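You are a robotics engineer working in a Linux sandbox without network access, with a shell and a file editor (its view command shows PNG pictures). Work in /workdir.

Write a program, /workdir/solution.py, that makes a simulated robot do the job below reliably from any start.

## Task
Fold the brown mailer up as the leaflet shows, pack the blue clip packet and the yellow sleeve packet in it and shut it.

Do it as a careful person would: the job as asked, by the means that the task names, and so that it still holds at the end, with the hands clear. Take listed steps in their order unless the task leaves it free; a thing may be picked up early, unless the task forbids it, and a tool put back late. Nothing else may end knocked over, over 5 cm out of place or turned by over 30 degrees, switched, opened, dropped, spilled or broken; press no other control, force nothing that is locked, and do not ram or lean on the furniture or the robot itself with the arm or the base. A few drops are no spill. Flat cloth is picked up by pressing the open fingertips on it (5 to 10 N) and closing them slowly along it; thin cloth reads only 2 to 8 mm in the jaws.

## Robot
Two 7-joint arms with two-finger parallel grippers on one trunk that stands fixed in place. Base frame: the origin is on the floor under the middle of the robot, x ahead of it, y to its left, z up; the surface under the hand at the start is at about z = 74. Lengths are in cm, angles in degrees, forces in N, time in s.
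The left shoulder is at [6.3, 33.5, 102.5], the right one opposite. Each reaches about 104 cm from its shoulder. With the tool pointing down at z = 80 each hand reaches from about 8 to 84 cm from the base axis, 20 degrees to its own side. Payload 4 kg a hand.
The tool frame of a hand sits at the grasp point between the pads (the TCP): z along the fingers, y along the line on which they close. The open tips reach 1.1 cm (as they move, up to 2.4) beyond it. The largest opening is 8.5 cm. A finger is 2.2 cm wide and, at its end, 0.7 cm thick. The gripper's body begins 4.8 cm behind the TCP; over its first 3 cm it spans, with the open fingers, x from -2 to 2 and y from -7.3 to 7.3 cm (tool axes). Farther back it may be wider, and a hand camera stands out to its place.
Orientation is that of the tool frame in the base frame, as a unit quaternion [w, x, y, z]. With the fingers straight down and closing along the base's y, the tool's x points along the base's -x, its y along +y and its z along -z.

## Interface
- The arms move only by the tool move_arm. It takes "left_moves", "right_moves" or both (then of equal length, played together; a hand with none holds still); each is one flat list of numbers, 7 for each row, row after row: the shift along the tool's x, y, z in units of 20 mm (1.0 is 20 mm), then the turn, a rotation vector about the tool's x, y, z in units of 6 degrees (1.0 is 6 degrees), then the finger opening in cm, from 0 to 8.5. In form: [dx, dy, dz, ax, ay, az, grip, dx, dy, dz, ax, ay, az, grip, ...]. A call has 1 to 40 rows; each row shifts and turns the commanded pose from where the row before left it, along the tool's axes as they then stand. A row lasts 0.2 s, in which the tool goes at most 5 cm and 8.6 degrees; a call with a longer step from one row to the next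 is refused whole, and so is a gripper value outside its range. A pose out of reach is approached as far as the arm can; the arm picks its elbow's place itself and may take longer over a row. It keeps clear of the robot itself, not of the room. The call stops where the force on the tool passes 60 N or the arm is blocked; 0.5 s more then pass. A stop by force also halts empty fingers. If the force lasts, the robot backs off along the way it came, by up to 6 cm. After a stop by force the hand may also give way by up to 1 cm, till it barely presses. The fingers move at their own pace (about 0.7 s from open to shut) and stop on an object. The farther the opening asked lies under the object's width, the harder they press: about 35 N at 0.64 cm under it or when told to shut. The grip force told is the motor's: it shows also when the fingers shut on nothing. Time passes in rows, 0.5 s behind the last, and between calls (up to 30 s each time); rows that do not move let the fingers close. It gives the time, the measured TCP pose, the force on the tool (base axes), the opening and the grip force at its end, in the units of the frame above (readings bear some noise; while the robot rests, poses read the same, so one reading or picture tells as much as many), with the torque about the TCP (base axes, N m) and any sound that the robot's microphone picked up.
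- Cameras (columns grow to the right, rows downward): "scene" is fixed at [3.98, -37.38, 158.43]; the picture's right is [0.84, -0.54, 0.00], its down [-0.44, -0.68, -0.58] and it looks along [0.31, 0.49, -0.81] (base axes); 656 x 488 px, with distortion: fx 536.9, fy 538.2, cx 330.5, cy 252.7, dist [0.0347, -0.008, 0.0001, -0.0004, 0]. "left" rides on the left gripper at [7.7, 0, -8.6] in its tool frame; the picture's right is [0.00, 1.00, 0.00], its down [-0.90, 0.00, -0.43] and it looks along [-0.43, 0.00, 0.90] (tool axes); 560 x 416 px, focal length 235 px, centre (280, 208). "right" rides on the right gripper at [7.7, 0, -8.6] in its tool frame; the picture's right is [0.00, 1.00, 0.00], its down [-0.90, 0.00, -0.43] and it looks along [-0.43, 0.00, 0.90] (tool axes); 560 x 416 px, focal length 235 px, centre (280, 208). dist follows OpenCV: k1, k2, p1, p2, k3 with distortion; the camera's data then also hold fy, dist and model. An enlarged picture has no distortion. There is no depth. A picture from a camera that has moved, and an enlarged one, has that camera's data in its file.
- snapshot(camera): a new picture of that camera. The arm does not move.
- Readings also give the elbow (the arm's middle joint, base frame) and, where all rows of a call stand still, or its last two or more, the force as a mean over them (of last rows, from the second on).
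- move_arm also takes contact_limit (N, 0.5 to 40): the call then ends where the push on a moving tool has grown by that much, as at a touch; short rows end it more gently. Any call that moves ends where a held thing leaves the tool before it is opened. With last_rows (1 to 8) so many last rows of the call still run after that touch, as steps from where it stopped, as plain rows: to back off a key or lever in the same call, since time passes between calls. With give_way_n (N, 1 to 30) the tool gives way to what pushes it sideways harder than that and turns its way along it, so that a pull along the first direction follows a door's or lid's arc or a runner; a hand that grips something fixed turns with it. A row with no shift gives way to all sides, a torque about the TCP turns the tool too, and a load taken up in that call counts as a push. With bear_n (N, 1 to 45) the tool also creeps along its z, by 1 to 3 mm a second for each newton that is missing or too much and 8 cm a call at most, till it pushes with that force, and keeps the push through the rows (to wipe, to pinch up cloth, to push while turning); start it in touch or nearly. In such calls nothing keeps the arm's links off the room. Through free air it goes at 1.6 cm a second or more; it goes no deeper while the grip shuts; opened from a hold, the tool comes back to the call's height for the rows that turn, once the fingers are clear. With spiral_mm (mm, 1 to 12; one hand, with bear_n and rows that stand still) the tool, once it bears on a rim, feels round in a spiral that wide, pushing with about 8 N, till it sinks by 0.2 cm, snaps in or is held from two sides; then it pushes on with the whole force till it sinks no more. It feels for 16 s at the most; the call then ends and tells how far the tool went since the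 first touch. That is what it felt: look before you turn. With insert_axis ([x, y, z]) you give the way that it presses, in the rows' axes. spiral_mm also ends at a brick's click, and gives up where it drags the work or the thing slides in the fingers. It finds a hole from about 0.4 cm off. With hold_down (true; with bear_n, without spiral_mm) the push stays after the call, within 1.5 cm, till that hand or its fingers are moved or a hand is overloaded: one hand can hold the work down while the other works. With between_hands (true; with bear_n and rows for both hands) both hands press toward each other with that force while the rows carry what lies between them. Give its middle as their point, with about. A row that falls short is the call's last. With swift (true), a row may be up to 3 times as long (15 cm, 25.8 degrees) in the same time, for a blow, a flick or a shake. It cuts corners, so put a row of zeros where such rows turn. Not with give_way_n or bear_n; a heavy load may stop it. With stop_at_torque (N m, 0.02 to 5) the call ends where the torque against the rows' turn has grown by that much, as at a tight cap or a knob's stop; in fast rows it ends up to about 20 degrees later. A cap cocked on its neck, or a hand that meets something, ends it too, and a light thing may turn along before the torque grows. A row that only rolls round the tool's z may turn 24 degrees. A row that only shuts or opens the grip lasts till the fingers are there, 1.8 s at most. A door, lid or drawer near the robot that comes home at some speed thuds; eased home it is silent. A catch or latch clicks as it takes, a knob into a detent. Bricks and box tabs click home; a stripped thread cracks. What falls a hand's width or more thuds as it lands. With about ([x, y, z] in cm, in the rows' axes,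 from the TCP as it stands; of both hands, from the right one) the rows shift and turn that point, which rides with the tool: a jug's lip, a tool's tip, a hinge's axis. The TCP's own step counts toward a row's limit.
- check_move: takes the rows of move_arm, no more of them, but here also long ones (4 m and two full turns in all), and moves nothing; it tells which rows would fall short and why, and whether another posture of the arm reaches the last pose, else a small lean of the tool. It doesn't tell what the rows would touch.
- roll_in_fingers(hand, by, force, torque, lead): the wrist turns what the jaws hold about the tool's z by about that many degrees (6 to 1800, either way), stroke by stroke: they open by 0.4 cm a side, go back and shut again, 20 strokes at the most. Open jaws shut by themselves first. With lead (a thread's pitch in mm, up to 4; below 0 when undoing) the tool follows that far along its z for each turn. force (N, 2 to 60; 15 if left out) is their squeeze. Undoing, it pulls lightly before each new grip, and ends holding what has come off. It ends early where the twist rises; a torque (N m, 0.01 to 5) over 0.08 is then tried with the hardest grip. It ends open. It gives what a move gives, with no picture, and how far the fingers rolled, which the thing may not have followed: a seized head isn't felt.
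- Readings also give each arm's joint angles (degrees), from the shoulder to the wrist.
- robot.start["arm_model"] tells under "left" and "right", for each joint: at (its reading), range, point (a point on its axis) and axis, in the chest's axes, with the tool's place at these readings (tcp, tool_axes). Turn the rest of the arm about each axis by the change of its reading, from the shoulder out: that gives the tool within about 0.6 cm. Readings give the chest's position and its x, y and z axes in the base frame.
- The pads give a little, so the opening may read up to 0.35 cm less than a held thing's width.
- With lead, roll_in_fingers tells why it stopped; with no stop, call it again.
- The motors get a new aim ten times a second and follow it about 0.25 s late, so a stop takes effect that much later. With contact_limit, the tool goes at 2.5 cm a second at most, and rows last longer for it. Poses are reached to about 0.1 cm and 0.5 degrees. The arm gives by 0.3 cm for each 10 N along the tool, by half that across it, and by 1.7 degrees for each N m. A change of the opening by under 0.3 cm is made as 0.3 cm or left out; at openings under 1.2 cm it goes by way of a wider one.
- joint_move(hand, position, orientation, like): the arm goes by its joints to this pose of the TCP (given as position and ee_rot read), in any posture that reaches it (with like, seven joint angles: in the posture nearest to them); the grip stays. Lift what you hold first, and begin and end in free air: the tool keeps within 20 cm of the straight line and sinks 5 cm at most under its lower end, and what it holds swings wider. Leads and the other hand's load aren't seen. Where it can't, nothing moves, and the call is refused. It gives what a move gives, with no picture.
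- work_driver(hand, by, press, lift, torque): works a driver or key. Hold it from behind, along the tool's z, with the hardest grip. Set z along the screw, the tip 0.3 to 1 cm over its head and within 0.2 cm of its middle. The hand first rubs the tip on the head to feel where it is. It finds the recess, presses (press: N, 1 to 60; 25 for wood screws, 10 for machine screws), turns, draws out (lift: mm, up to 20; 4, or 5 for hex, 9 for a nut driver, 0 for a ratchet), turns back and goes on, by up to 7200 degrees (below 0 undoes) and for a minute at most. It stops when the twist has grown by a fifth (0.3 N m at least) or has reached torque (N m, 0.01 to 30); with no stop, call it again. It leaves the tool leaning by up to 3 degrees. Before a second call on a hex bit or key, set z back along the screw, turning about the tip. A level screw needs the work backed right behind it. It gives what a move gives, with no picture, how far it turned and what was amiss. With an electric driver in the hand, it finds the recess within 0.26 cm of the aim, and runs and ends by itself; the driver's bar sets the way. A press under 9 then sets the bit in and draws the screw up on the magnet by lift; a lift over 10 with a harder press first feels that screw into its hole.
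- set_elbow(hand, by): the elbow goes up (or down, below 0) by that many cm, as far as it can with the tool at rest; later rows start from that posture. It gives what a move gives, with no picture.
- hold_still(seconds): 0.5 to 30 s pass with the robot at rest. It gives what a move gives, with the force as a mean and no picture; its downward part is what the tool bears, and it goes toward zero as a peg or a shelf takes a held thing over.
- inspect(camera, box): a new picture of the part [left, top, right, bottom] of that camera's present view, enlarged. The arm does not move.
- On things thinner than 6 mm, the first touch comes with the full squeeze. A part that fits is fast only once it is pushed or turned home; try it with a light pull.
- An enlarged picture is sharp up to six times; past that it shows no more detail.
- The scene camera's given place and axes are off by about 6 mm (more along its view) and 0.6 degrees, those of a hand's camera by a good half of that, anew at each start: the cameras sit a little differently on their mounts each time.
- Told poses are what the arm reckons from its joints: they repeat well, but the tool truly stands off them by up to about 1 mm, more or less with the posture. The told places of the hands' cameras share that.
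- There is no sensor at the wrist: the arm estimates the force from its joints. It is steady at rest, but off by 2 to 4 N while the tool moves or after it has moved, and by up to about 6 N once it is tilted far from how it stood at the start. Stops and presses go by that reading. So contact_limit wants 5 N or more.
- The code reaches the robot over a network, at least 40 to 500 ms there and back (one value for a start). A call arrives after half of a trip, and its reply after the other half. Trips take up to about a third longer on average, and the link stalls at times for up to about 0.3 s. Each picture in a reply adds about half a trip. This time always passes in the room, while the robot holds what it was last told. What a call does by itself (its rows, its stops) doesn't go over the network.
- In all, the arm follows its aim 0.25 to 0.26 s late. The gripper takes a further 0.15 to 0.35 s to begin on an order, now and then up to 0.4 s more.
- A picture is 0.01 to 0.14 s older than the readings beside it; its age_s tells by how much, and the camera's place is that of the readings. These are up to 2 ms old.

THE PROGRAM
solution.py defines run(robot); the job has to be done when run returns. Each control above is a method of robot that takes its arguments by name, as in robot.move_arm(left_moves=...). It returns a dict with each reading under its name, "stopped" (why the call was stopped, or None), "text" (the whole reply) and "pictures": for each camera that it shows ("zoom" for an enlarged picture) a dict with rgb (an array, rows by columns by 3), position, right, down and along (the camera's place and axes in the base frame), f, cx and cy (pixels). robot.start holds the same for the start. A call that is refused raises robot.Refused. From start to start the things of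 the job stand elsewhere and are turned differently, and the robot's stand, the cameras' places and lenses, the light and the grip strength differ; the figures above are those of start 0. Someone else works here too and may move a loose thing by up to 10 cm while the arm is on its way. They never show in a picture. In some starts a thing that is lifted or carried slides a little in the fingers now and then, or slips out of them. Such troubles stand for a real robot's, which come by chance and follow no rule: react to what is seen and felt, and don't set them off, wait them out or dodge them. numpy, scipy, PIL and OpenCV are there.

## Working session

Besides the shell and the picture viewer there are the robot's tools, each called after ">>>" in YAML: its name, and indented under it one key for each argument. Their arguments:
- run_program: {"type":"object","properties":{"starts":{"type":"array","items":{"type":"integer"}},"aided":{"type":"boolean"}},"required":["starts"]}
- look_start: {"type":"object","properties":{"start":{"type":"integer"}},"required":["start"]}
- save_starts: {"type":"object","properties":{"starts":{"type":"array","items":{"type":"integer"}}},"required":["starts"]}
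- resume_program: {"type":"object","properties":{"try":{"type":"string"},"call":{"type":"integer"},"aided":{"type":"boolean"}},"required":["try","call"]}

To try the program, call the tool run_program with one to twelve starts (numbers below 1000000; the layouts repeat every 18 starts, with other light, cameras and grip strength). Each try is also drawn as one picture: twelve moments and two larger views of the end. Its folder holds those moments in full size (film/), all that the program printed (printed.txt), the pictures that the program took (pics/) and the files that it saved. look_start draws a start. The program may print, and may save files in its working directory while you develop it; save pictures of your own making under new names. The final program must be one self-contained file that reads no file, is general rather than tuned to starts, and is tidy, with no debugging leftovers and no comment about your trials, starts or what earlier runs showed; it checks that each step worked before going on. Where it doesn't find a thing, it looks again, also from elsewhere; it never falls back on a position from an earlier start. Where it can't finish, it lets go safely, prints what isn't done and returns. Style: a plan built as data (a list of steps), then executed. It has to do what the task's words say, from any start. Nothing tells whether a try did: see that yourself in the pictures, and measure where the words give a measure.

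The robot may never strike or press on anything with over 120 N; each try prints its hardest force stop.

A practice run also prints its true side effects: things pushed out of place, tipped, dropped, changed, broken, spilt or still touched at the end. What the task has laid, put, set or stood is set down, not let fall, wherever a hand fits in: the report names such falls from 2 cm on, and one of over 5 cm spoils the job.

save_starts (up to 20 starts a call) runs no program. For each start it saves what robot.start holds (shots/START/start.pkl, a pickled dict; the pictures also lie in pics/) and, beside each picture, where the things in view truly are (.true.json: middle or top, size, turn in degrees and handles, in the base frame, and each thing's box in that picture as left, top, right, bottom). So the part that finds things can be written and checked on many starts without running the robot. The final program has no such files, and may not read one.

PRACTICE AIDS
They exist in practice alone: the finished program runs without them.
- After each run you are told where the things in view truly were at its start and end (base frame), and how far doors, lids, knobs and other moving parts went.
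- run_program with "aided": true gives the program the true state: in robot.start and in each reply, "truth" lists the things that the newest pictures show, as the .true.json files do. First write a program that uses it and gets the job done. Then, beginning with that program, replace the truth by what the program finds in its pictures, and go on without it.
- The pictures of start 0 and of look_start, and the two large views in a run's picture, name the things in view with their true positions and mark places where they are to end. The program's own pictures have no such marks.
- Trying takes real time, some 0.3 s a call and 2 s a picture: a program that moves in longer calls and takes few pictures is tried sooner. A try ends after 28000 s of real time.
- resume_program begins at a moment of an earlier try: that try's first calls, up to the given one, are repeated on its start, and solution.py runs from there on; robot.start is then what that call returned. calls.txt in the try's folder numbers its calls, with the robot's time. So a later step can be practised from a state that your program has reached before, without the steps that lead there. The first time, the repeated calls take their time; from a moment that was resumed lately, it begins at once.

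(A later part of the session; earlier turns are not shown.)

```bash
cd /workdir; wc -l src/*; cat dev/sum.sh; grep -n -E "^(##|# |=|!)" runs/063_start64/log.txt | cut -c1-200 | head -150
```

```text
  150 src/1_geometry.py
   90 src/2_card.py
  147 src/3_hands.py
   96 src/4a_views.py
  197 src/4b_fit.py
  168 src/4c_eyes.py
   94 src/5_place.py
  156 src/6_job.py
  533 src/7_steps.py
  112 src/8_plan.py
 1743 total
#!/bin/bash
# sum.sh FIRST [LAST]: retries, failures, real stops and notes
for d in /workdir/runs/*; do n=$(basename $d); if [ $((10#${n%%_*})) -ge $1 ] && [ $((10#${n%%_*})) -le ${2:-999} ]; then echo "--- $n"; grep "^=\|^!\|STOP\|NOTE" $d/log.txt | grep -v " x0 ok\| x1 ok\|held thing left\|heard: click\|changed by as much" | sed 's/ F(.*\(STOP\|NOTE\)/ \1/; s/out of reach, approached as far as the arm can//; s/ (1 is at the shoulder)//' | cut -c1-${W:-150}; fi; done
1:## 0 find the blank @0
2:# try 1 find the blank at (0.0,0.0,0.0) 
15:= 0 find the blank @0 x1 ok t14 (39.2,18.5,-0.8) 
16:## 1 find the packets @9
17:# try 1 find the packets at (39.2,18.5,-0.8) 
29:= 1 find the packets @9 x1 ok t22 (39.2,18.6,-0.8) 
30:## 2 make room for the front wall @15
31:# try 1 make room for the front wall at (39.2,18.6,-0.8) 
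47:= 2 make room for the front wall @15 x1 ok t40 (38.1,17.6,18.3) 
48:## 3 adjust the cameras @27
49:# try 1 adjust the cameras at (38.1,17.6,18.3) 
69:= 3 adjust the cameras @27 x1 ok t69 (37.8,17.6,18.3) 
70:## 4 raise the front wall @44
71:= + make room for the front wall @44 x0 ok t69 (37.8,17.6,18.3) 
72:# try 1 raise the front wall at (37.8,17.6,18.3) 
105:= 4 raise the front wall @44 x1 ok t128 (38.4,17.5,18.5) FR=86 BA=37 lfe=-24 rfe=-24
106:## 5 raise the back wall @73
107:= + make room for the back wall @73 x0 ok t128 (38.4,17.5,18.5) FR=86 BA=37 lfe=-24 rfe=-24
108:# try 1 raise the back wall at (38.4,17.5,18.5) FR=86 BA=37 lfe=-24 rfe=-24
128:= 5 raise the back wall @73 x1 ok t172 (38.4,17.6,18.6) FR=84 BA=89 LI=-36 lfe=-25 lbe=-41 rfe=-24 rbe=-42
129:## 6 fold the left ears in @89
130:# try 1 make room for the sides at (38.4,17.6,18.6) FR=84 BA=89 LI=-36 lfe=-25 lbe=-41 rfe=-24 rbe=-42
144:= + make room for the sides @89 x1 ok t194 (41.5,19.9,6.0) FR=86 BA=83 LI=-37 lfe=-24 lbe=-42 rfe=-24 rbe=-43
145:# try 1 fold the left ears in at (41.5,19.9,6.0) FR=86 BA=83 LI=-37 lfe=-24 lbe=-42 rfe=-24 rbe=-43
169:= 6 fold the left ears in @89 x1 ok t244 (41.5,20.0,5.9) FR=76 BA=81 LI=-37 lfe=96 lbe=97 rfe=-24 rbe=-43
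170:## 7 fold the right ears in @119
171:= + make room for the sides @119 x0 ok t244 (41.5,20.0,5.9) FR=76 BA=81 LI=-37 lfe=96 lbe=97 rfe=-24 rbe=-43
172:# try 1 fold the right ears in at (41.5,20.0,5.9) FR=76 BA=81 LI=-37 lfe=96 lbe=97 rfe=-24 rbe=-43
196:= 7 fold the right ears in @119 x1 ok t295 (41.6,19.9,5.9) FR=74 BA=75 LI=-37 lfe=95 lbe=98 rfe=97 rbe=93
197:## 8 roll the right side in @139
198:= + make room for the sides @139 x0 ok t295 (41.6,19.9,5.9) FR=74 BA=75 LI=-37 lfe=95 lbe=98 rfe=97 rbe=93
199:= + fold the right ears in @139 x0 ok t295 (41.6,19.9,5.9) FR=74 BA=75 LI=-37 lfe=95 lbe=98 rfe=97 rbe=93
200:# try 1 set the walls upright at (41.6,19.9,5.9) FR=74 BA=75 LI=-37 lfe=95 lbe=98 rfe=97 rbe=93
223:= + set the walls upright @139 x1 ok t332 (41.6,20.2,7.0) FR=87 BA=89 LI=-37 lfe=96 lbe=97 rfe=97 rbe=94
224:# try 1 roll the right side in at (41.6,20.2,7.0) FR=87 BA=89 LI=-37 lfe=96 lbe=97 rfe=97 rbe=94
265:= 8 roll the right side in @139 x1 ok t401 (41.7,20.3,6.7) FR=89 BA=89 LI=-37 lfe=96 lbe=97 rfe=84 rbe=84 ro=89 rt=92 ri=94
266:## 9 roll the left side in @195
267:= + make room for the sides @195 x0 ok t401 (41.7,20.3,6.7) FR=89 BA=89 LI=-37 lfe=96 lbe=97 rfe=84 rbe=84 ro=89 rt=92 ri=94
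268:= + fold the left ears in @195 x0 ok t401 (41.7,20.3,6.7) FR=89 BA=89 LI=-37 lfe=96 lbe=97 rfe=84 rbe=84 ro=89 rt=92 ri=94
269:# try 1 roll the left side in at (41.7,20.3,6.7) FR=89 BA=89 LI=-37 lfe=96 lbe=97 rfe=84 rbe=84 ro=89 rt=92 ri=94
310:= 9 roll the left side in @195 x1 ok t473 (41.9,20.3,6.3) FR=89 BA=90 LI=-38 lfe=83 lbe=84 lo=89 lt=92 li=94 rfe=85 rbe=85 ro=90 rt=89 ri=90
311:## 10 fold the left wing @232
312:= + make room for the lid @232 x0 ok t473 (41.9,20.3,6.3) FR=89 BA=90 LI=-38 lfe=83 lbe=84 lo=89 lt=92 li=94 rfe=85 rbe=85 ro=90 rt=89 ri=90
313:# try 1 fold the left wing at (41.9,20.3,6.3) FR=89 BA=90 LI=-38 lfe=83 lbe=84 lo=89 lt=92 li=94 rfe=85 rbe=85 ro=90 rt=89 ri=90
331:= 10 fold the left wing @232 x1 ok t515 (41.9,20.3,6.2) FR=90 BA=90 LI=-40 lfe=84 lbe=84 lw=100 lo=90 lt=92 li=94 rfe=84 rbe=85 ro=89 rt=89 ri=90
332:## 11 fold the flap @246
333:= + make room for the lid @246 x0 ok t515 (41.9,20.3,6.2) FR=90 BA=90 LI=-40 lfe=84 lbe=84 lw=100 lo=90 lt=92 li=94 rfe=84 rbe=85 ro=89 rt=89 ri=90
334:# try 1 fold the flap at (41.9,20.3,6.2) FR=90 BA=90 LI=-40 lfe=84 lbe=84 lw=100 lo=90 lt=92 li=94 rfe=84 rbe=85 ro=89 rt=89 ri=90
355:= 11 fold the flap @246 x1 ok t552 (42.0,20.4,6.2) FR=90 BA=91 LI=-41 FL=53 lfe=84 lbe=84 lw=100 lo=89 lt=88 li=91 rfe=84 rbe=85 ro=89 rt=88 ri=91
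356:## 12 fold the right wing @263
357:= + make room for the lid @263 x0 ok t552 (42.0,20.4,6.2) FR=90 BA=91 LI=-41 FL=53 lfe=84 lbe=84 lw=100 lo=89 lt=88 li=91 rfe=84 rbe=85 ro=89 rt=88 ri=91
358:# try 1 fold the right wing at (42.0,20.4,6.2) FR=90 BA=91 LI=-41 FL=53 lfe=84 lbe=84 lw=100 lo=89 lt=88 li=91 rfe=84 rbe=85 ro=89 rt=88 ri=91
379:= 12 fold the right wing @263 x1 ok t597 (42.1,20.4,6.2) FR=90 BA=90 LI=-40 FL=53 lfe=84 lbe=84 lw=101 lo=90 lt=88 li=91 rfe=84 rbe=84 rw=100 ro=89 rt=88 ri=91
380:## 13 pack the blue packet @280
381:= + make room for the lid @280 x0 ok t597 (42.1,20.4,6.2) FR=90 BA=90 LI=-40 FL=53 lfe=84 lbe=84 lw=101 lo=90 lt=88 li=91 rfe=84 rbe=84 rw=100 ro=89 rt=88 ri=91
382:# try 1 pack the blue packet at (42.1,20.4,6.2) FR=90 BA=90 LI=-40 FL=53 lfe=84 lbe=84 lw=101 lo=90 lt=88 li=91 rfe=84 rbe=84 rw=100 ro=89 rt=88 ri=91
407:= 13 pack the blue packet @280 x1 ok t631 (42.2,20.5,6.1) FR=90 BA=90 LI=-39 FL=53 lfe=84 lbe=84 lw=101 lo=90 lt=87 li=91 rfe=84 rbe=84 rw=100 ro=89 rt=88 ri=91
408:## 14 pack the yellow packet @298
409:= + make room for the lid @298 x0 ok t631 (42.2,20.5,6.1) FR=90 BA=90 LI=-39 FL=53 lfe=84 lbe=84 lw=101 lo=90 lt=87 li=91 rfe=84 rbe=84 rw=100 ro=89 rt=88 ri=91
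410:# try 1 pack the yellow packet at (42.2,20.5,6.1) FR=90 BA=90 LI=-39 FL=53 lfe=84 lbe=84 lw=101 lo=90 lt=87 li=91 rfe=84 rbe=84 rw=100 ro=89 rt=88 ri=91
435:= 14 pack the yellow packet @298 x1 ok t665 (42.2,20.8,6.1) FR=90 BA=90 LI=-40 FL=53 lfe=84 lbe=84 lw=101 lo=90 lt=86 li=90 rfe=84 rbe=84 rw=100 ro=89 rt=87 ri=89
436:## 15 shut the lid @316
437:= + make room for the lid @316 x0 ok t665 (42.2,20.8,6.1) FR=90 BA=90 LI=-40 FL=53 lfe=84 lbe=84 lw=101 lo=90 lt=86 li=90 rfe=84 rbe=84 rw=100 ro=89 rt=87 ri=89
438:= + fold the left wing @316 x0 ok t665 (42.2,20.8,6.1) FR=90 BA=90 LI=-40 FL=53 lfe=84 lbe=84 lw=101 lo=90 lt=86 li=90 rfe=84 rbe=84 rw=100 ro=89 rt=87 ri=89
439:= + fold the flap @316 x0 ok t665 (42.2,20.8,6.1) FR=90 BA=90 LI=-40 FL=53 lfe=84 lbe=84 lw=101 lo=90 lt=86 li=90 rfe=84 rbe=84 rw=100 ro=89 rt=87 ri=89
440:= + fold the right wing @316 x0 ok t665 (42.2,20.8,6.1) FR=90 BA=90 LI=-40 FL=53 lfe=84 lbe=84 lw=101 lo=90 lt=86 li=90 rfe=84 rbe=84 rw=100 ro=89 rt=87 ri=89
441:# try 1 shut the lid at (42.2,20.8,6.1) FR=90 BA=90 LI=-40 FL=53 lfe=84 lbe=84 lw=101 lo=90 lt=86 li=90 rfe=84 rbe=84 rw=100 ro=89 rt=87 ri=89
466:! Could not shut the lid this time: the left hand stopped: it fell short
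474:! @345 track True 4.1s d(1.4,-0.8,-0.8) q0.98 err(-0.10,-0.04,-0.14) ro=8 lw=29 rw=29
475:= + make room for the lid @345 x0 ok t727 (43.7,20.2,5.0) FR=91 BA=91 LI=53 FL=41 lfe=84 lbe=84 lw=128 lo=90 lt=85 li=89 rfe=84 rbe=85 rw=129 ro=97 rt=87 ri=89
476:= + make room for the lid @345 x0 ok t727 (43.7,20.2,5.0) FR=91 BA=91 LI=53 FL=41 lfe=84 lbe=84 lw=128 lo=90 lt=85 li=89 rfe=84 rbe=85 rw=129 ro=97 rt=87 ri=89
477:# try 1 fold the left wing at (43.7,20.2,5.0) FR=91 BA=91 LI=53 FL=41 lfe=84 lbe=84 lw=128 lo=90 lt=85 li=89 rfe=84 rbe=85 rw=129 ro=97 rt=87 ri=89
480:! @347 check True 0.1s d(-0.0,-0.1,-0.0) q0.99 err(-0.11,-0.11,-0.18) ro=7 lw=29 rw=29
484:! @350 check False 0.1s d(0.0,0.0,0.0) q0.85 err(-2.33,0.61,-8.26) ro=6 LI=-34 lw=29 FL=17 rw=29
485:! Could not fold the left wing this time: the mailer is not where it was
492:! @356 track True 1.9s d(2.4,2.4,2.6) q1.00 err(-0.05,-0.01,-0.17) lw=32 rw=30 lo=8
493:# try 1 make room for the lid at (45.9,22.8,7.6) FR=91 BA=92 LI=54 FL=40 lfe=84 lbe=84 lw=131 lo=97 lt=85 li=89 rfe=84 rbe=84 rw=130 ro=90 rt=87 ri=90
496:! @358 check True 0.1s d(0.0,-0.1,-0.1) q0.99 err(-0.05,-0.06,-0.29) lw=32 rw=30 lo=8
499:! @360 check True 0.1s d(1.2,0.1,0.7) q0.87 err(-0.14,-0.03,-0.17) LI=-32 lw=32 FL=-14 rw=30
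506:! @366 track True 0.2s d(2.8,0.3,1.6) q1.00 err(-0.09,0.00,-0.10) lw=33 rw=32 lo=7
507:= + make room for the lid @356 x1 ok t783 (44.8,20.6,7.6) FR=91 BA=91 LI=53 FL=44 lfe=84 lbe=84 lw=132 lo=97 lt=85 li=89 rfe=84 rbe=85 rw=132 ro=90 rt=87 ri=90
508:# try 2 fold the left wing at (44.8,20.6,7.6) FR=91 BA=91 LI=53 FL=44 lfe=84 lbe=84 lw=132 lo=97 lt=85 li=89 rfe=84 rbe=85 rw=132 ro=90 rt=87 ri=90
511:! @368 check True 0.1s d(-0.0,-0.1,-0.0) q0.99 err(-0.12,-0.04,-0.08) lw=33 rw=32 lo=7
515:! @371 check True 0.1s d(2.3,-0.5,7.0) q0.84 err(-0.07,-0.04,0.01) LI=-24 lw=33 FL=30 rw=32
526:! @381 track True 2.7s d(2.2,0.1,-11.7) q0.98 err(-0.16,0.03,0.17) lw=11 rw=33
527:= + fold the left wing @345 x2 ok t837 (49.2,21.1,2.9) FR=91 BA=91 LI=54 FL=40 lfe=85 lbe=86 lw=110 lo=91 lt=85 li=89 rfe=85 rbe=84 rw=132 ro=90 rt=87 ri=90
528:= + fold the flap @381 x0 ok t837 (49.2,21.1,2.9) FR=91 BA=91 LI=54 FL=40 lfe=85 lbe=86 lw=110 lo=91 lt=85 li=89 rfe=85 rbe=84 rw=132 ro=90 rt=87 ri=90
529:# try 1 make room for the lid at (49.2,21.1,2.9) FR=91 BA=91 LI=54 FL=40 lfe=85 lbe=86 lw=110 lo=91 lt=85 li=89 rfe=85 rbe=84 rw=132 ro=90 rt=87 ri=90
532:! @383 check True 0.1s d(0.0,-0.1,-0.4) q1.00 err(-0.13,-0.12,-0.22) lw=11 rw=33
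536:! @386 check True 0.1s d(1.4,0.5,1.4) q0.84 err(-0.16,-0.13,-0.10) LI=-30 lw=11 FL=-10 rw=33
543:! @392 track True 0.4s d(4.4,0.8,3.8) q1.00 err(-0.12,-0.00,0.03) lw=10 rw=34
544:# try 2 make room for the lid at (49.3,19.3,9.8) FR=90 BA=92 LI=53 FL=49 lfe=84 lbe=84 lw=108 lo=90 lt=85 li=89 rfe=85 rbe=85 rw=133 ro=90 rt=87 ri=90
547:! @394 check True 0.1s d(-0.0,-0.1,-0.1) q1.00 err(-0.15,-0.08,-0.06) lw=10 rw=34
551:! @397 check True 0.1s d(1.5,0.2,0.6) q0.85 err(-0.15,-0.07,-0.11) LI=-30 lw=9 rw=34
559:! @404 track True 0.4s d(6.1,1.7,8.0) q1.00 err(-0.06,0.02,-0.02) lw=9 rw=34
560:# try 3 make room for the lid at (52.9,18.3,14.0) FR=90 BA=92 LI=53 FL=49 lfe=84 lbe=84 lw=107 lo=90 lt=85 li=89 rfe=85 rbe=85 rw=133 ro=90 rt=87 ri=90
563:! @406 check True 0.1s d(-0.1,-0.1,-0.1) q1.00 err(-0.13,-0.04,-0.08) lw=9 rw=34
566:! @408 check True 0.1s d(0.7,0.1,-0.6) q0.86 err(-0.13,-0.08,-0.18) LI=-31 lw=8 rw=34
574:! @415 track True 0.4s d(8.5,2.3,10.5) q1.00 err(-0.03,0.01,0.04) lw=8 rw=35
575:= + make room for the lid @381 x3 FAILED t901 (55.2,19.1,16.5) FR=90 BA=92 LI=53 FL=49 lfe=84 lbe=85 lw=106 lo=90 lt=85 li=89 rfe=85 rbe=85 rw=134 ro=90 rt=87 ri=90
576:# try 1 fold the right wing at (55.2,19.1,16.5) FR=90 BA=92 LI=53 FL=49 lfe=84 lbe=85 lw=106 lo=90 lt=85 li=89 rfe=85 rbe=85 rw=134 ro=90 rt=87 ri=90
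579:! @417 check True 0.1s d(0.0,0.1,0.1) q0.99 err(-0.02,0.12,0.16) lw=8 rw=35
583:! @420 check True 0.1s d(0.0,-0.0,0.0) q0.99 err(-0.02,0.11,0.18) lw=8 rw=35
595:! @431 track True 2.1s d(0.5,0.1,0.7) q1.00 err(-0.11,0.02,-0.08) lw=6
596:= + fold the right wing @381 x1 ok t941 (55.6,19.4,17.4) FR=91 BA=91 LI=43 FL=48 lfe=85 lbe=84 lw=105 lo=90 lt=85 li=89 rfe=85 rbe=84 rw=100 ro=90 rt=87 ri=90
597:# try 2 shut the lid at (55.6,19.4,17.4) FR=91 BA=91 LI=43 FL=48 lfe=85 lbe=84 lw=105 lo=90 lt=85 li=89 rfe=85 rbe=84 rw=100 ro=90 rt=87 ri=90
600:! @433 check True 0.1s d(0.0,0.1,-0.2) q1.00 err(-0.08,0.10,-0.22) lw=6
604:! @436 check True 0.1s d(-0.0,-0.0,0.0) q1.00 err(-0.10,0.10,-0.21) lw=6
626:! @457 track True 4.1s d(0.1,-0.2,-0.1) q0.99 err(-0.12,0.03,-0.07) lw=26 rw=11
627:# try 1 make room for the lid at (55.7,19.4,17.1) FR=92 BA=91 LI=54 FL=41 lfe=85 lbe=85 lw=125 lo=90 lt=85 li=89 rfe=85 rbe=84 rw=110 ro=90 rt=86 ri=90
630:! @459 check True 0.1s d(-0.0,-0.1,-0.1) q0.99 err(-0.13,-0.12,-0.05) lw=26 rw=10
633:! @461 check True 0.1s d(1.3,0.5,3.8) q0.85 err(-0.17,-0.09,0.08) LI=-30 lw=26 FL=-13 rw=11
641:! @468 track True 0.4s d(8.3,2.0,10.0) q1.00 err(-0.02,-0.01,-0.12) lw=27 rw=11 lo=7
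642:# try 2 make room for the lid at (55.0,18.9,16.0) FR=90 BA=92 LI=53 FL=49 lfe=84 lbe=84 lw=125 lo=97 lt=85 li=89 rfe=85 rbe=85 rw=110 ro=90 rt=86 ri=90
645:! @470 check True 0.1s d(-0.1,-0.0,-0.1) q0.99 err(-0.08,-0.05,-0.24) lw=27 rw=11 lo=7
647:! Could not make room for the lid this time: the right hand stopped: it fell short
650:! While drawing back: the right hand stopped: it fell short
656:! @478 track True 0.4s d(5.3,1.2,7.9) q0.99 err(-0.05,-0.00,-0.18) lw=27 rw=12 lo=7
657:# try 3 make room for the lid at (59.8,21.4,23.9) FR=90 BA=91 LI=53 FL=49 lfe=84 lbe=84 lw=126 lo=97 lt=85 li=89 rfe=85 rbe=85 rw=111 ro=90 rt=86 ri=90
660:! @480 check True 0.1s d(-0.0,-0.1,-0.1) q0.99 err(-0.06,-0.06,-0.25) lw=27 rw=12 lo=7
662:! Could not make room for the lid this time: the right hand stopped: it fell short
666:! While drawing back: the right hand stopped: it fell short
669:! While drawing back: the right hand stopped: it fell short
672:! While drawing back: the right hand stopped: it fell short
675:! @490 track True 0.1s d(2.6,0.2,-0.7) q0.94 err(-0.12,-0.02,0.00) lw=27 FR=-4 rw=11 lo=9
676:= + make room for the lid @457 x3 FAILED t1063 (62.1,22.6,23.1) FR=86 BA=91 LI=54 FL=47 lfe=81 lbe=80 lw=126 lo=98 lt=85 li=89 rfe=85 rbe=85 rw=110 ro=90 rt=86 ri=90
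677:# try 1 make room for the lid at (62.1,22.6,23.1) FR=86 BA=91 LI=54 FL=47 lfe=81 lbe=80 lw=126 lo=98 lt=85 li=89 rfe=85 rbe=85 rw=110 ro=90 rt=86 ri=90
679:! Could not make room for the lid this time: the right hand stopped: it fell short
682:! While drawing back: the right hand stopped: it fell short
685:! While drawing back: the right hand stopped: it fell short
688:! While drawing back: the right hand stopped: it fell short
692:! @500 track True 0.1s d(-0.0,0.0,-0.1) q0.96 err(-0.14,-0.02,-0.06) lw=27 rw=11 lo=9
693:# try 2 make room for the lid at (62.1,22.5,23.0) FR=88 BA=91 LI=54 FL=47 lfe=81 lbe=80 lw=125 lo=99 lt=85 li=89 rfe=85 rbe=85 rw=109 ro=90 rt=86 ri=90
695:! Could not make room for the lid this time: the right hand stopped: it fell short
699:! While drawing back: the right hand stopped: it fell short
702:! While drawing back: the right hand stopped: it fell short
705:! While drawing back: the right hand stopped: it fell short
708:! @510 track True 0.2s d(-0.0,0.0,0.0) q0.96 err(-0.12,-0.00,-0.07) lw=27 rw=10 lo=9
709:# try 3 make room for the lid at (62.1,22.6,23.0) FR=88 BA=91 LI=54 FL=47 lfe=81 lbe=80 lw=125 lo=99 lt=85 li=89 rfe=85 rbe=85 rw=108 ro=90 rt=86 ri=90
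711:! Could not make room for the lid this time: the right hand stopped: it fell short
715:! While drawing back: the right hand stopped: it fell short
718:! While drawing back: the right hand stopped: it fell short
721:! While drawing back: the right hand stopped: it fell short
724:! @520 track True 0.1s d(-0.0,-0.0,-0.0) q0.96 err(-0.13,-0.02,-0.08) lw=27 rw=9 lo=9
725:= + make room for the lid @490 x3 FAILED t1101 (62.1,22.5,23.0) FR=89 BA=91 LI=54 FL=47 lfe=81 lbe=80 lw=125 lo=98 lt=85 li=89 rfe=85 rbe=85 rw=108 ro=90 rt=86 ri=90
726:# try 1 fold the left wing at (62.1,22.5,23.0) FR=89 BA=91 LI=54 FL=47 lfe=81 lbe=80 lw=125 lo=98 lt=85 li=89 rfe=85 rbe=85 rw=108 ro=90 rt=86 ri=90
729:! @522 check True 0.1s d(0.0,-0.0,-0.3) q0.96 err(-0.08,-0.04,-0.37) lw=27 FL=-5 rw=9
733:! @525 check True 0.1s d(0.9,-0.5,7.4) q0.92 err(-0.15,-0.05,-0.09) LI=-17 lw=27 FL=31 rw=10
745:! @536 track True 3.0s d(0.5,0.4,-13.6) q0.99 err(-0.08,0.00,-0.12) lw=12 rw=10
746:= + fold the left wing @490 x1 ok t1159 (63.4,23.1,16.6) FR=91 BA=91 LI=53 FL=35 lfe=84 lbe=84 lw=110 lo=90 lt=85 li=89 rfe=85 rbe=85 rw=106 ro=90 rt=86 ri=90
```

```bash
cd /workdir; sed -n 441,476p runs/063_start64/log.txt | cut -c1-330; echo; sed -n '/## 15 shut/,$p' runs/063_start54/log.txt | cut -c1-330
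```

```text
# try 1 shut the lid at (42.2,20.8,6.1) FR=90 BA=90 LI=-40 FL=53 lfe=84 lbe=84 lw=101 lo=90 lt=86 li=90 rfe=84 rbe=84 rw=100 ro=89 rt=87 ri=89
317 move t671 l15 (-0.01,9.51,7.58) F(1,-0,0) w7.1/0 q(122,31,-89) s16 M(0.1,0.0)y-0 FR=90 BA=90 LI=-40 FL=53 lfe=90 lbe=90 lw=99 lo=90 lt=94 li=85 rw=100 rt=92
318 snap t671
~ @318 check True 0.1s d(-0.0,0.1,-0.2) q0.99 err(-0.09,0.05,-0.45) 
319 move t672 l1 (0.07,9.50,6.38) F(1,0,0) w7.1/0 q(123,28,-88) s17 M(0.1,-0.0)y0 FR=90 BA=90 LI=-40 FL=53 lfe=90 lbe=90 lw=99 lo=90 lt=94 li=85 rt=92 ri=87
320 move t674 l3 (0.03,9.54,5.77) F(-3,1,33) w6.5/17 q(123,28,-87) s17 M(0.1,-0.0)y0 FR=90 BA=90 LI=-40 FL=53 lfe=90 lbe=90 lw=99 lo=90 lt=94 li=85 rt=92 ri=87
321 snap t674
~ @321 check True 0.1s d(0.0,0.0,0.0) q0.99 err(-0.07,0.06,-0.34) 
322 move t679 r18 (15.31,-0.42,17.80) F(2,-2,0) w4.6/0 q(49,60,47) s25 M(0.1,-0.5)y0 FR=90 BA=90 LI=-40 FL=53 lfe=90 lbe=90 lw=99 lo=90 lt=94 li=86 rw=100 ri=87 STOP stopped in row 18 (left hand): the held thing left the tool; the commanded pose is now the measured one
323 move t680 r1 (15.33,-0.50,17.83) F(2,-2,0) w4.6/0 q(49,60,47) s25 M(0.1,-0.5)y0 FR=90 BA=90 LI=-40 FL=53 lfe=90 lbe=90 lw=99 lo=90 lt=94 li=86 rw=100 ri=87
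324 move t685 r21 (-1.74,-0.58,12.69) F(-1,-1,3) w4.6/0 q(70,58,23) s14 M(0.2,-0.6)y0 FR=90 BA=91 LI=43 FL=72 lfe=90 lbe=90 lw=99 lo=90 lt=94 li=86 rw=100 rt=92
325 move t687 r3 (-1.89,-0.55,11.17) F(-0,-0,3) w4.0/1 q(70,58,22) s14 M(0.9,-0.5)y1 FR=90 BA=91 LI=50 FL=77 lfe=90 lbe=90 lw=99 lo=90 lt=94 li=86 rw=100 rt=92
326 move t688 r2 (-1.16,-0.64,10.65) F(-1,-2,4) w3.5/0 q(72,55,19) s12 M(2.2,-0.5)y2 FR=90 BA=91 LI=54 FL=76 lfe=90 lbe=90 lw=99 lo=90 lt=93 li=86 rw=100 rt=92
327 move t690 r2 (-1.65,-0.56,9.62) F(-1,-1,3) w3.8/0 q(77,49,13) s9 M(2.4,-0.5)y2 FR=90 LI=60 FL=71 lfe=90 lbe=90 lw=99 lo=90 lt=93 li=86 rfe=89 rw=100 rt=92
328 move t691 r2 (-2.04,-0.56,8.52) F(-0,-2,3) w3.8/1 q(82,44,7) s7 M(2.5,-0.5)y2 FR=90 LI=67 FL=67 lfe=90 lbe=90 lw=99 lo=90 lt=93 li=86 rfe=89 rw=100 rt=92
329 move t692 r2 (-2.23,-0.58,7.54) F(-1,-1,4) w4.6/1 q(83,43,5) s6 M(2.5,-0.5)y2 FR=90 LI=72 FL=62 lfe=90 lbe=90 lw=99 lo=90 lt=93 li=86 rfe=89 rw=100 rt=92
330 move t694 r1 (-3.11,-0.64,7.49) F(-0,-1,4) w6.0/0 q(80,46,10) s9 M(2.4,-0.6)y1 FR=90 LI=72 FL=54 lfe=90 lbe=90 lw=99 lo=90 lt=93 li=86 rfe=89 rw=100 rt=92
331 move t695 r3 (-4.81,-0.62,7.54) F(1,-0,1) w8.1/1 q(74,54,20) s15 M(1.8,-0.5)y-1 FR=90 LI=75 FL=53 lfe=90 lbe=90 lw=99 lo=90 lt=93 li=86 rfe=89 rw=100 rt=92
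332 move t697 r2 (-5.58,-0.61,7.17) F(1,-0,2) w8.5/0 q(69,59,25) s19 M(1.6,-0.6)y-1 FR=90 LI=82 FL=53 lfe=90 lbe=90 lw=99 lo=90 lt=93 li=86 rfe=89 rw=100 rt=92
333 move t698 r2 (-5.26,-0.56,6.59) F(4,-1,8) w8.6/4 q(66,62,27) s20 M(1.6,-0.6)y-1 FR=90 LI=86 FL=42 lfe=90 lbe=90 lw=99 lo=90 lt=93 li=86 rfe=90 rw=100 rt=92
334 hold t709
335 move t710 r2 (-5.70,-0.61,6.99) F(-1,-1,0) w8.5/0 q(65,63,28) s21 M(1.5,-0.6)y-1 FR=91 LI=85 FL=42 lfe=90 lbe=90 lw=99 lo=90 lt=93 li=86 rfe=90 rw=100 rt=92
336 move t712 r6 (-5.63,-14.57,18.13) F(0,0,-1) w8.5/0 q(83,66,37) s17 M(1.5,-0.6)y-1 FR=91 BA=91 LI=53 FL=42 lfe=90 lbe=90 lw=99 lo=90 lt=93 li=86 rw=100 rt=92
337 move t715 r13 (2.28,-17.26,26.93) F(2,-3,-2) w8.5/0 q(95,43,136) s47 M(1.5,-0.6)y-1 FR=91 BA=91 LI=53 FL=42 lfe=90 lbe=90 lw=99 lo=90 lt=93 li=86 rw=100 ri=87
338 move t716 l2 (0.03,9.47,5.31) F(0,-1,-0) w7.0/0 q(124,26,-87) s16 M(1.5,-0.6)y-1 FR=91 BA=91 LI=53 FL=42 lfe=90 lbe=90 lw=99 lo=90 lt=93 li=86 rw=100 ri=87
! Could not shut the lid this time: the left hand stopped: it fell short
339 move t718 r2 (2.24,-17.27,26.81) F(2,-3,-2) w8.5/0 q(95,43,136) s47 M(1.5,-0.6)y-1 FR=91 BA=91 LI=53 FL=42 lfe=90 lbe=90 lw=99 lo=90 lt=93 li=86 rw=100 ri=87
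340 move t719 l3 (0.00,9.47,5.27) F(1,-0,1) w8.5/0 q(124,25,-87) s17 M(1.5,-0.7)y-1 FR=91 BA=91 LI=53 FL=42 lfe=90 lbe=90 lw=99 lo=90 lt=93 li=86 rw=100 ri=87
341 move t722 l9 (-0.04,12.22,22.08) F(1,-0,0) w8.5/0 q(110,59,-82) s10 M(1.5,-0.7)y-1 FR=91 BA=91 LI=53 FL=42 lfe=90 lbe=90 lw=99 lo=90 lt=93 li=86 rw=100 rt=92
342 move t725 l13 (-2.12,16.35,25.59) F(0,-2,0) w8.5/0 q(113,65,35) s19 M(1.5,-0.7)y-1 LI=53 FL=42 lfe=90 lbe=90 lw=99 lo=90 lt=93 li=86 rw=100 ro=90 rt=92 ri=87
343 join t727 l0 (-2.22,16.37,25.58) F(0,-1,-1) w8.5/0 q(113,59,7) s47
344 snap t727
345 snap t727
! @345 track True 4.1s d(1.4,-0.8,-0.8) q0.98 err(-0.10,-0.04,-0.14) ro=8 lw=29 rw=29
= + make room for the lid @345 x0 ok t727 (43.7,20.2,5.0) FR=91 BA=91 LI=53 FL=41 lfe=84 lbe=84 lw=128 lo=90 lt=85 li=89 rfe=84 rbe=85 rw=129 ro=97 rt=87 ri=89
= + make room for the lid @345 x0 ok t727 (43.7,20.2,5.0) FR=91 BA=91 LI=53 FL=41 lfe=84 lbe=84 lw=128 lo=90 lt=85 li=89 rfe=84 rbe=85 rw=129 ro=97 rt=87 ri=89

## 15 shut the lid @337
= + make room for the lid @337 x0 ok t737 (36.8,27.2,11.2) FR=92 BA=91 LI=-44 FL=56 lfe=101 lbe=81 lw=99 lo=92 lt=94 li=85 rfe=80 rbe=80 rw=103 ro=94 rt=91 ri=84
= + fold the left wing @337 x0 ok t737 (36.8,27.2,11.2) FR=92 BA=91 LI=-44 FL=56 lfe=101 lbe=81 lw=99 lo=92 lt=94 li=85 rfe=80 rbe=80 rw=103 ro=94 rt=91 ri=84
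= + fold the flap @337 x0 ok t737 (36.8,27.2,11.2) FR=92 BA=91 LI=-44 FL=56 lfe=101 lbe=81 lw=99 lo=92 lt=94 li=85 rfe=80 rbe=80 rw=103 ro=94 rt=91 ri=84
= + fold the right wing @337 x0 ok t737 (36.8,27.2,11.2) FR=92 BA=91 LI=-44 FL=56 lfe=101 lbe=81 lw=99 lo=92 lt=94 li=85 rfe=80 rbe=80 rw=103 ro=94 rt=91 ri=84
# try 1 shut the lid at (36.8,27.2,11.2) FR=92 BA=91 LI=-44 FL=56 lfe=101 lbe=81 lw=99 lo=92 lt=94 li=85 rfe=80 rbe=80 rw=103 ro=94 rt=91 ri=84
338 move t744 l15 (-0.05,9.50,7.55) F(0,0,0) w7.1/0 q(131,29,-69) s11 M(-0.1,-0.2)y-0 FR=90 BA=90 LI=-41 FL=53 lfe=89 lbe=89 lw=99 lo=90 lt=94 li=85 rw=99 rt=92
339 snap t744
! @339 check True 0.1s d(-0.1,-0.2,0.3) q0.94 err(-0.08,0.05,0.04) ro=6
340 move t745 l1 (0.04,9.58,6.25) F(2,-1,0) w7.1/0 q(132,26,-68) s11 M(0.0,-0.0)y-1 FR=90 BA=90 LI=-41 FL=53 lfe=89 lbe=89 lw=99 lo=90 lt=94 li=85 rt=92 ri=87
341 move t747 l3 (0.01,9.63,5.65) F(-2,0,24) w7.5/12 q(132,24,-68) s12 M(0.1,-0.0)y-1 FR=90 BA=90 LI=-41 FL=53 lfe=89 lbe=89 lw=99 lo=90 lt=94 li=85 rt=92 ri=87
342 snap t747
! @342 check True 0.1s d(-0.0,0.0,0.2) q0.94 err(-0.13,0.05,0.16) ro=6
343 move t753 r18 (15.80,-0.51,17.62) F(-1,0,2) w4.6/0 q(38,64,48) s25 M(0.2,-0.0)y-1t1 FR=90 BA=90 LI=-41 FL=53 lfe=89 lbe=89 lw=99 lo=90 lt=94 li=85 rw=99 ri=87
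344 move t758 r22 (-1.50,-0.54,12.87) F(-2,1,4) w4.6/0 q(63,61,25) s15 M(0.2,-0.0)y-1 FR=90 BA=91 LI=44 FL=70 lfe=89 lbe=89 lw=99 lo=90 lt=94 li=85 rw=99 rt=92
345 move t761 r3 (-1.86,-0.58,11.22) F(-3,-0,4) w4.1/2 q(63,61,23) s14 M(0.2,-0.0)y-1 FR=90 BA=91 LI=50 FL=89 lfe=89 lbe=89 lw=99 lo=90 lt=94 li=85 rw=99 rt=92
346 move t762 r2 (-1.28,-0.54,10.80) F(-8,-2,6) w3.6/2 q(65,58,21) s12 M(0.2,-0.0)y-1 FR=90 BA=89 LI=51 FL=110 lfe=89 lbe=89 lw=99 lo=90 lt=94 li=85 rw=99 rt=92
347 move t763 r2 (-1.76,-0.50,9.63) F(-4,0,4) w3.6/2 q(70,53,16) s9 M(0.2,-0.0)y0 FR=90 BA=89 LI=59 FL=111 lfe=89 lbe=89 lw=99 lo=90 lt=94 li=85 rw=99 rt=92
348 move t764 r2 (-2.06,-0.46,8.55) F(-4,1,3) w4.1/2 q(75,48,10) s7 M(0.3,-0.1)y0 FR=90 LI=66 FL=107 lfe=89 lbe=89 lw=99 lo=90 lt=94 li=85 rfe=89 rw=99 rt=92
349 move t766 r2 (-2.17,-0.49,7.64) F(-4,2,3) w4.6/1 q(76,46,8) s6 M(0.3,-0.1)y0 FR=90 LI=71 FL=102 lfe=89 lbe=89 lw=99 lo=90 lt=94 li=85 rfe=89 rw=99 rt=92
350 move t768 r1 (-2.83,-0.56,7.43) F(-1,-1,1) w6.0/0 q(74,49,12) s8 M(0.2,-0.3)y0 FR=90 LI=70 FL=103 lfe=90 lbe=90 lw=99 lo=90 lt=93 li=86 rfe=89 rw=99 rt=92 STOP stopped in row 1 (left hand): the held thing left the tool; the commanded pose is now the measured one
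351 move t769 r1 (-2.93,-0.45,7.46) F(-1,-0,0) w6.0/0 q(74,49,12) s8 M(0.2,-0.3)y0 FR=90 LI=70 FL=103 lfe=90 lbe=90 lw=99 lo=90 lt=93 li=86 rfe=89 rw=99 rt=92
352 move t770 r3 (-4.57,-0.47,7.77) F(1,-0,2) w8.1/1 q(66,57,21) s15 M(0.2,-0.3)y0 FR=89 LI=70 FL=103 lfe=90 lbe=90 lw=99 lo=90 lt=93 li=86 rfe=90 rw=99 rt=92
353 move t772 r2 (-5.41,-0.50,7.21) F(2,2,3) w8.5/1 q(62,62,26) s18 M(0.0,-0.3)y0 FR=89 LI=80 FL=98 lfe=90 lbe=90 lw=99 lo=90 lt=93 li=86 rfe=90 rw=99 rt=92
354 move t773 r2 (-5.57,-0.47,6.29) F(-1,0,6) w8.6/1 q(58,66,28) s20 M(0.0,-0.3)y0 FR=89 LI=91 FL=88 lfe=90 lbe=90 lw=99 lo=90 lt=93 li=86 rfe=89 rw=99 rt=92
355 hold t784
356 move t786 r2 (-5.55,-0.53,7.07) F(-2,1,0) w8.5/0 q(57,67,29) s20 M(0.0,-0.3)y0 FR=89 LI=92 FL=88 lfe=90 lbe=90 lw=99 lo=90 lt=93 li=86 rfe=89 rw=99 rt=92
357 move t788 r6 (-5.50,-14.47,18.18) F(-1,2,-0) w8.5/0 q(78,68,36) s18 M(0.0,-0.3)y0 FR=89 BA=91 LI=92 FL=88 lfe=90 lbe=90 lw=99 lo=90 lt=93 li=86 rfe=89 rt=92
358 move t792 r13 (2.25,-17.30,26.95) F(-0,0,0) w8.5/0 q(92,43,134) s46 M(0.0,-0.3)y0 FR=89 BA=91 LI=92 FL=88 lfe=90 lbe=90 lw=99 lo=90 lt=93 li=86 rw=99 ri=87
359 move t793 l2 (0.11,9.57,5.36) F(1,-1,-0) w7.1/0 q(133,24,-68) s11 M(0.0,-0.3)y0 FR=89 BA=91 LI=92 FL=88 lfe=90 lbe=90 lw=99 lo=90 lt=93 li=86 rw=99 ri=87
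360 move t795 l4 (0.05,9.59,16.36) F(-1,1,-1) w7.1/0 q(124,49,-69) s5 M(0.0,-0.3)y0 FR=89 BA=91 LI=92 FL=88 lfe=90 lbe=90 lw=99 lo=90 lt=93 li=86 rw=99 rt=92
361 move t798 l13 (-2.25,16.31,25.55) F(1,1,-1) w8.5/0 q(117,72,47) s15 M(0.0,-0.3)y0 lfe=90 lbe=90 lw=99 lo=90 lt=93 li=86 rfe=89 rbe=90 rw=99 ro=90 rt=92 ri=87
362 join t800 l0 (-2.19,16.33,25.54) F(1,0,-2) w8.5/0 q(116,70,41) s21
363 snap t800
364 snap t800
! @364 track True 4.4s d(0.1,0.0,-0.1) q0.98 err(0.06,0.38,-0.14) LI=-4 lw=26 rw=21 ro=4
= 15 shut the lid @337 x1 ok t800 (36.8,27.1,11.6) FR=91 BA=92 LI=88 FL=87 lfe=101 lbe=83 lw=125 lo=91 lt=99 li=89 rfe=80 rbe=79 rw=120 ro=93 rt=92 ri=84
! The mailer is folded, packed and shut.
```

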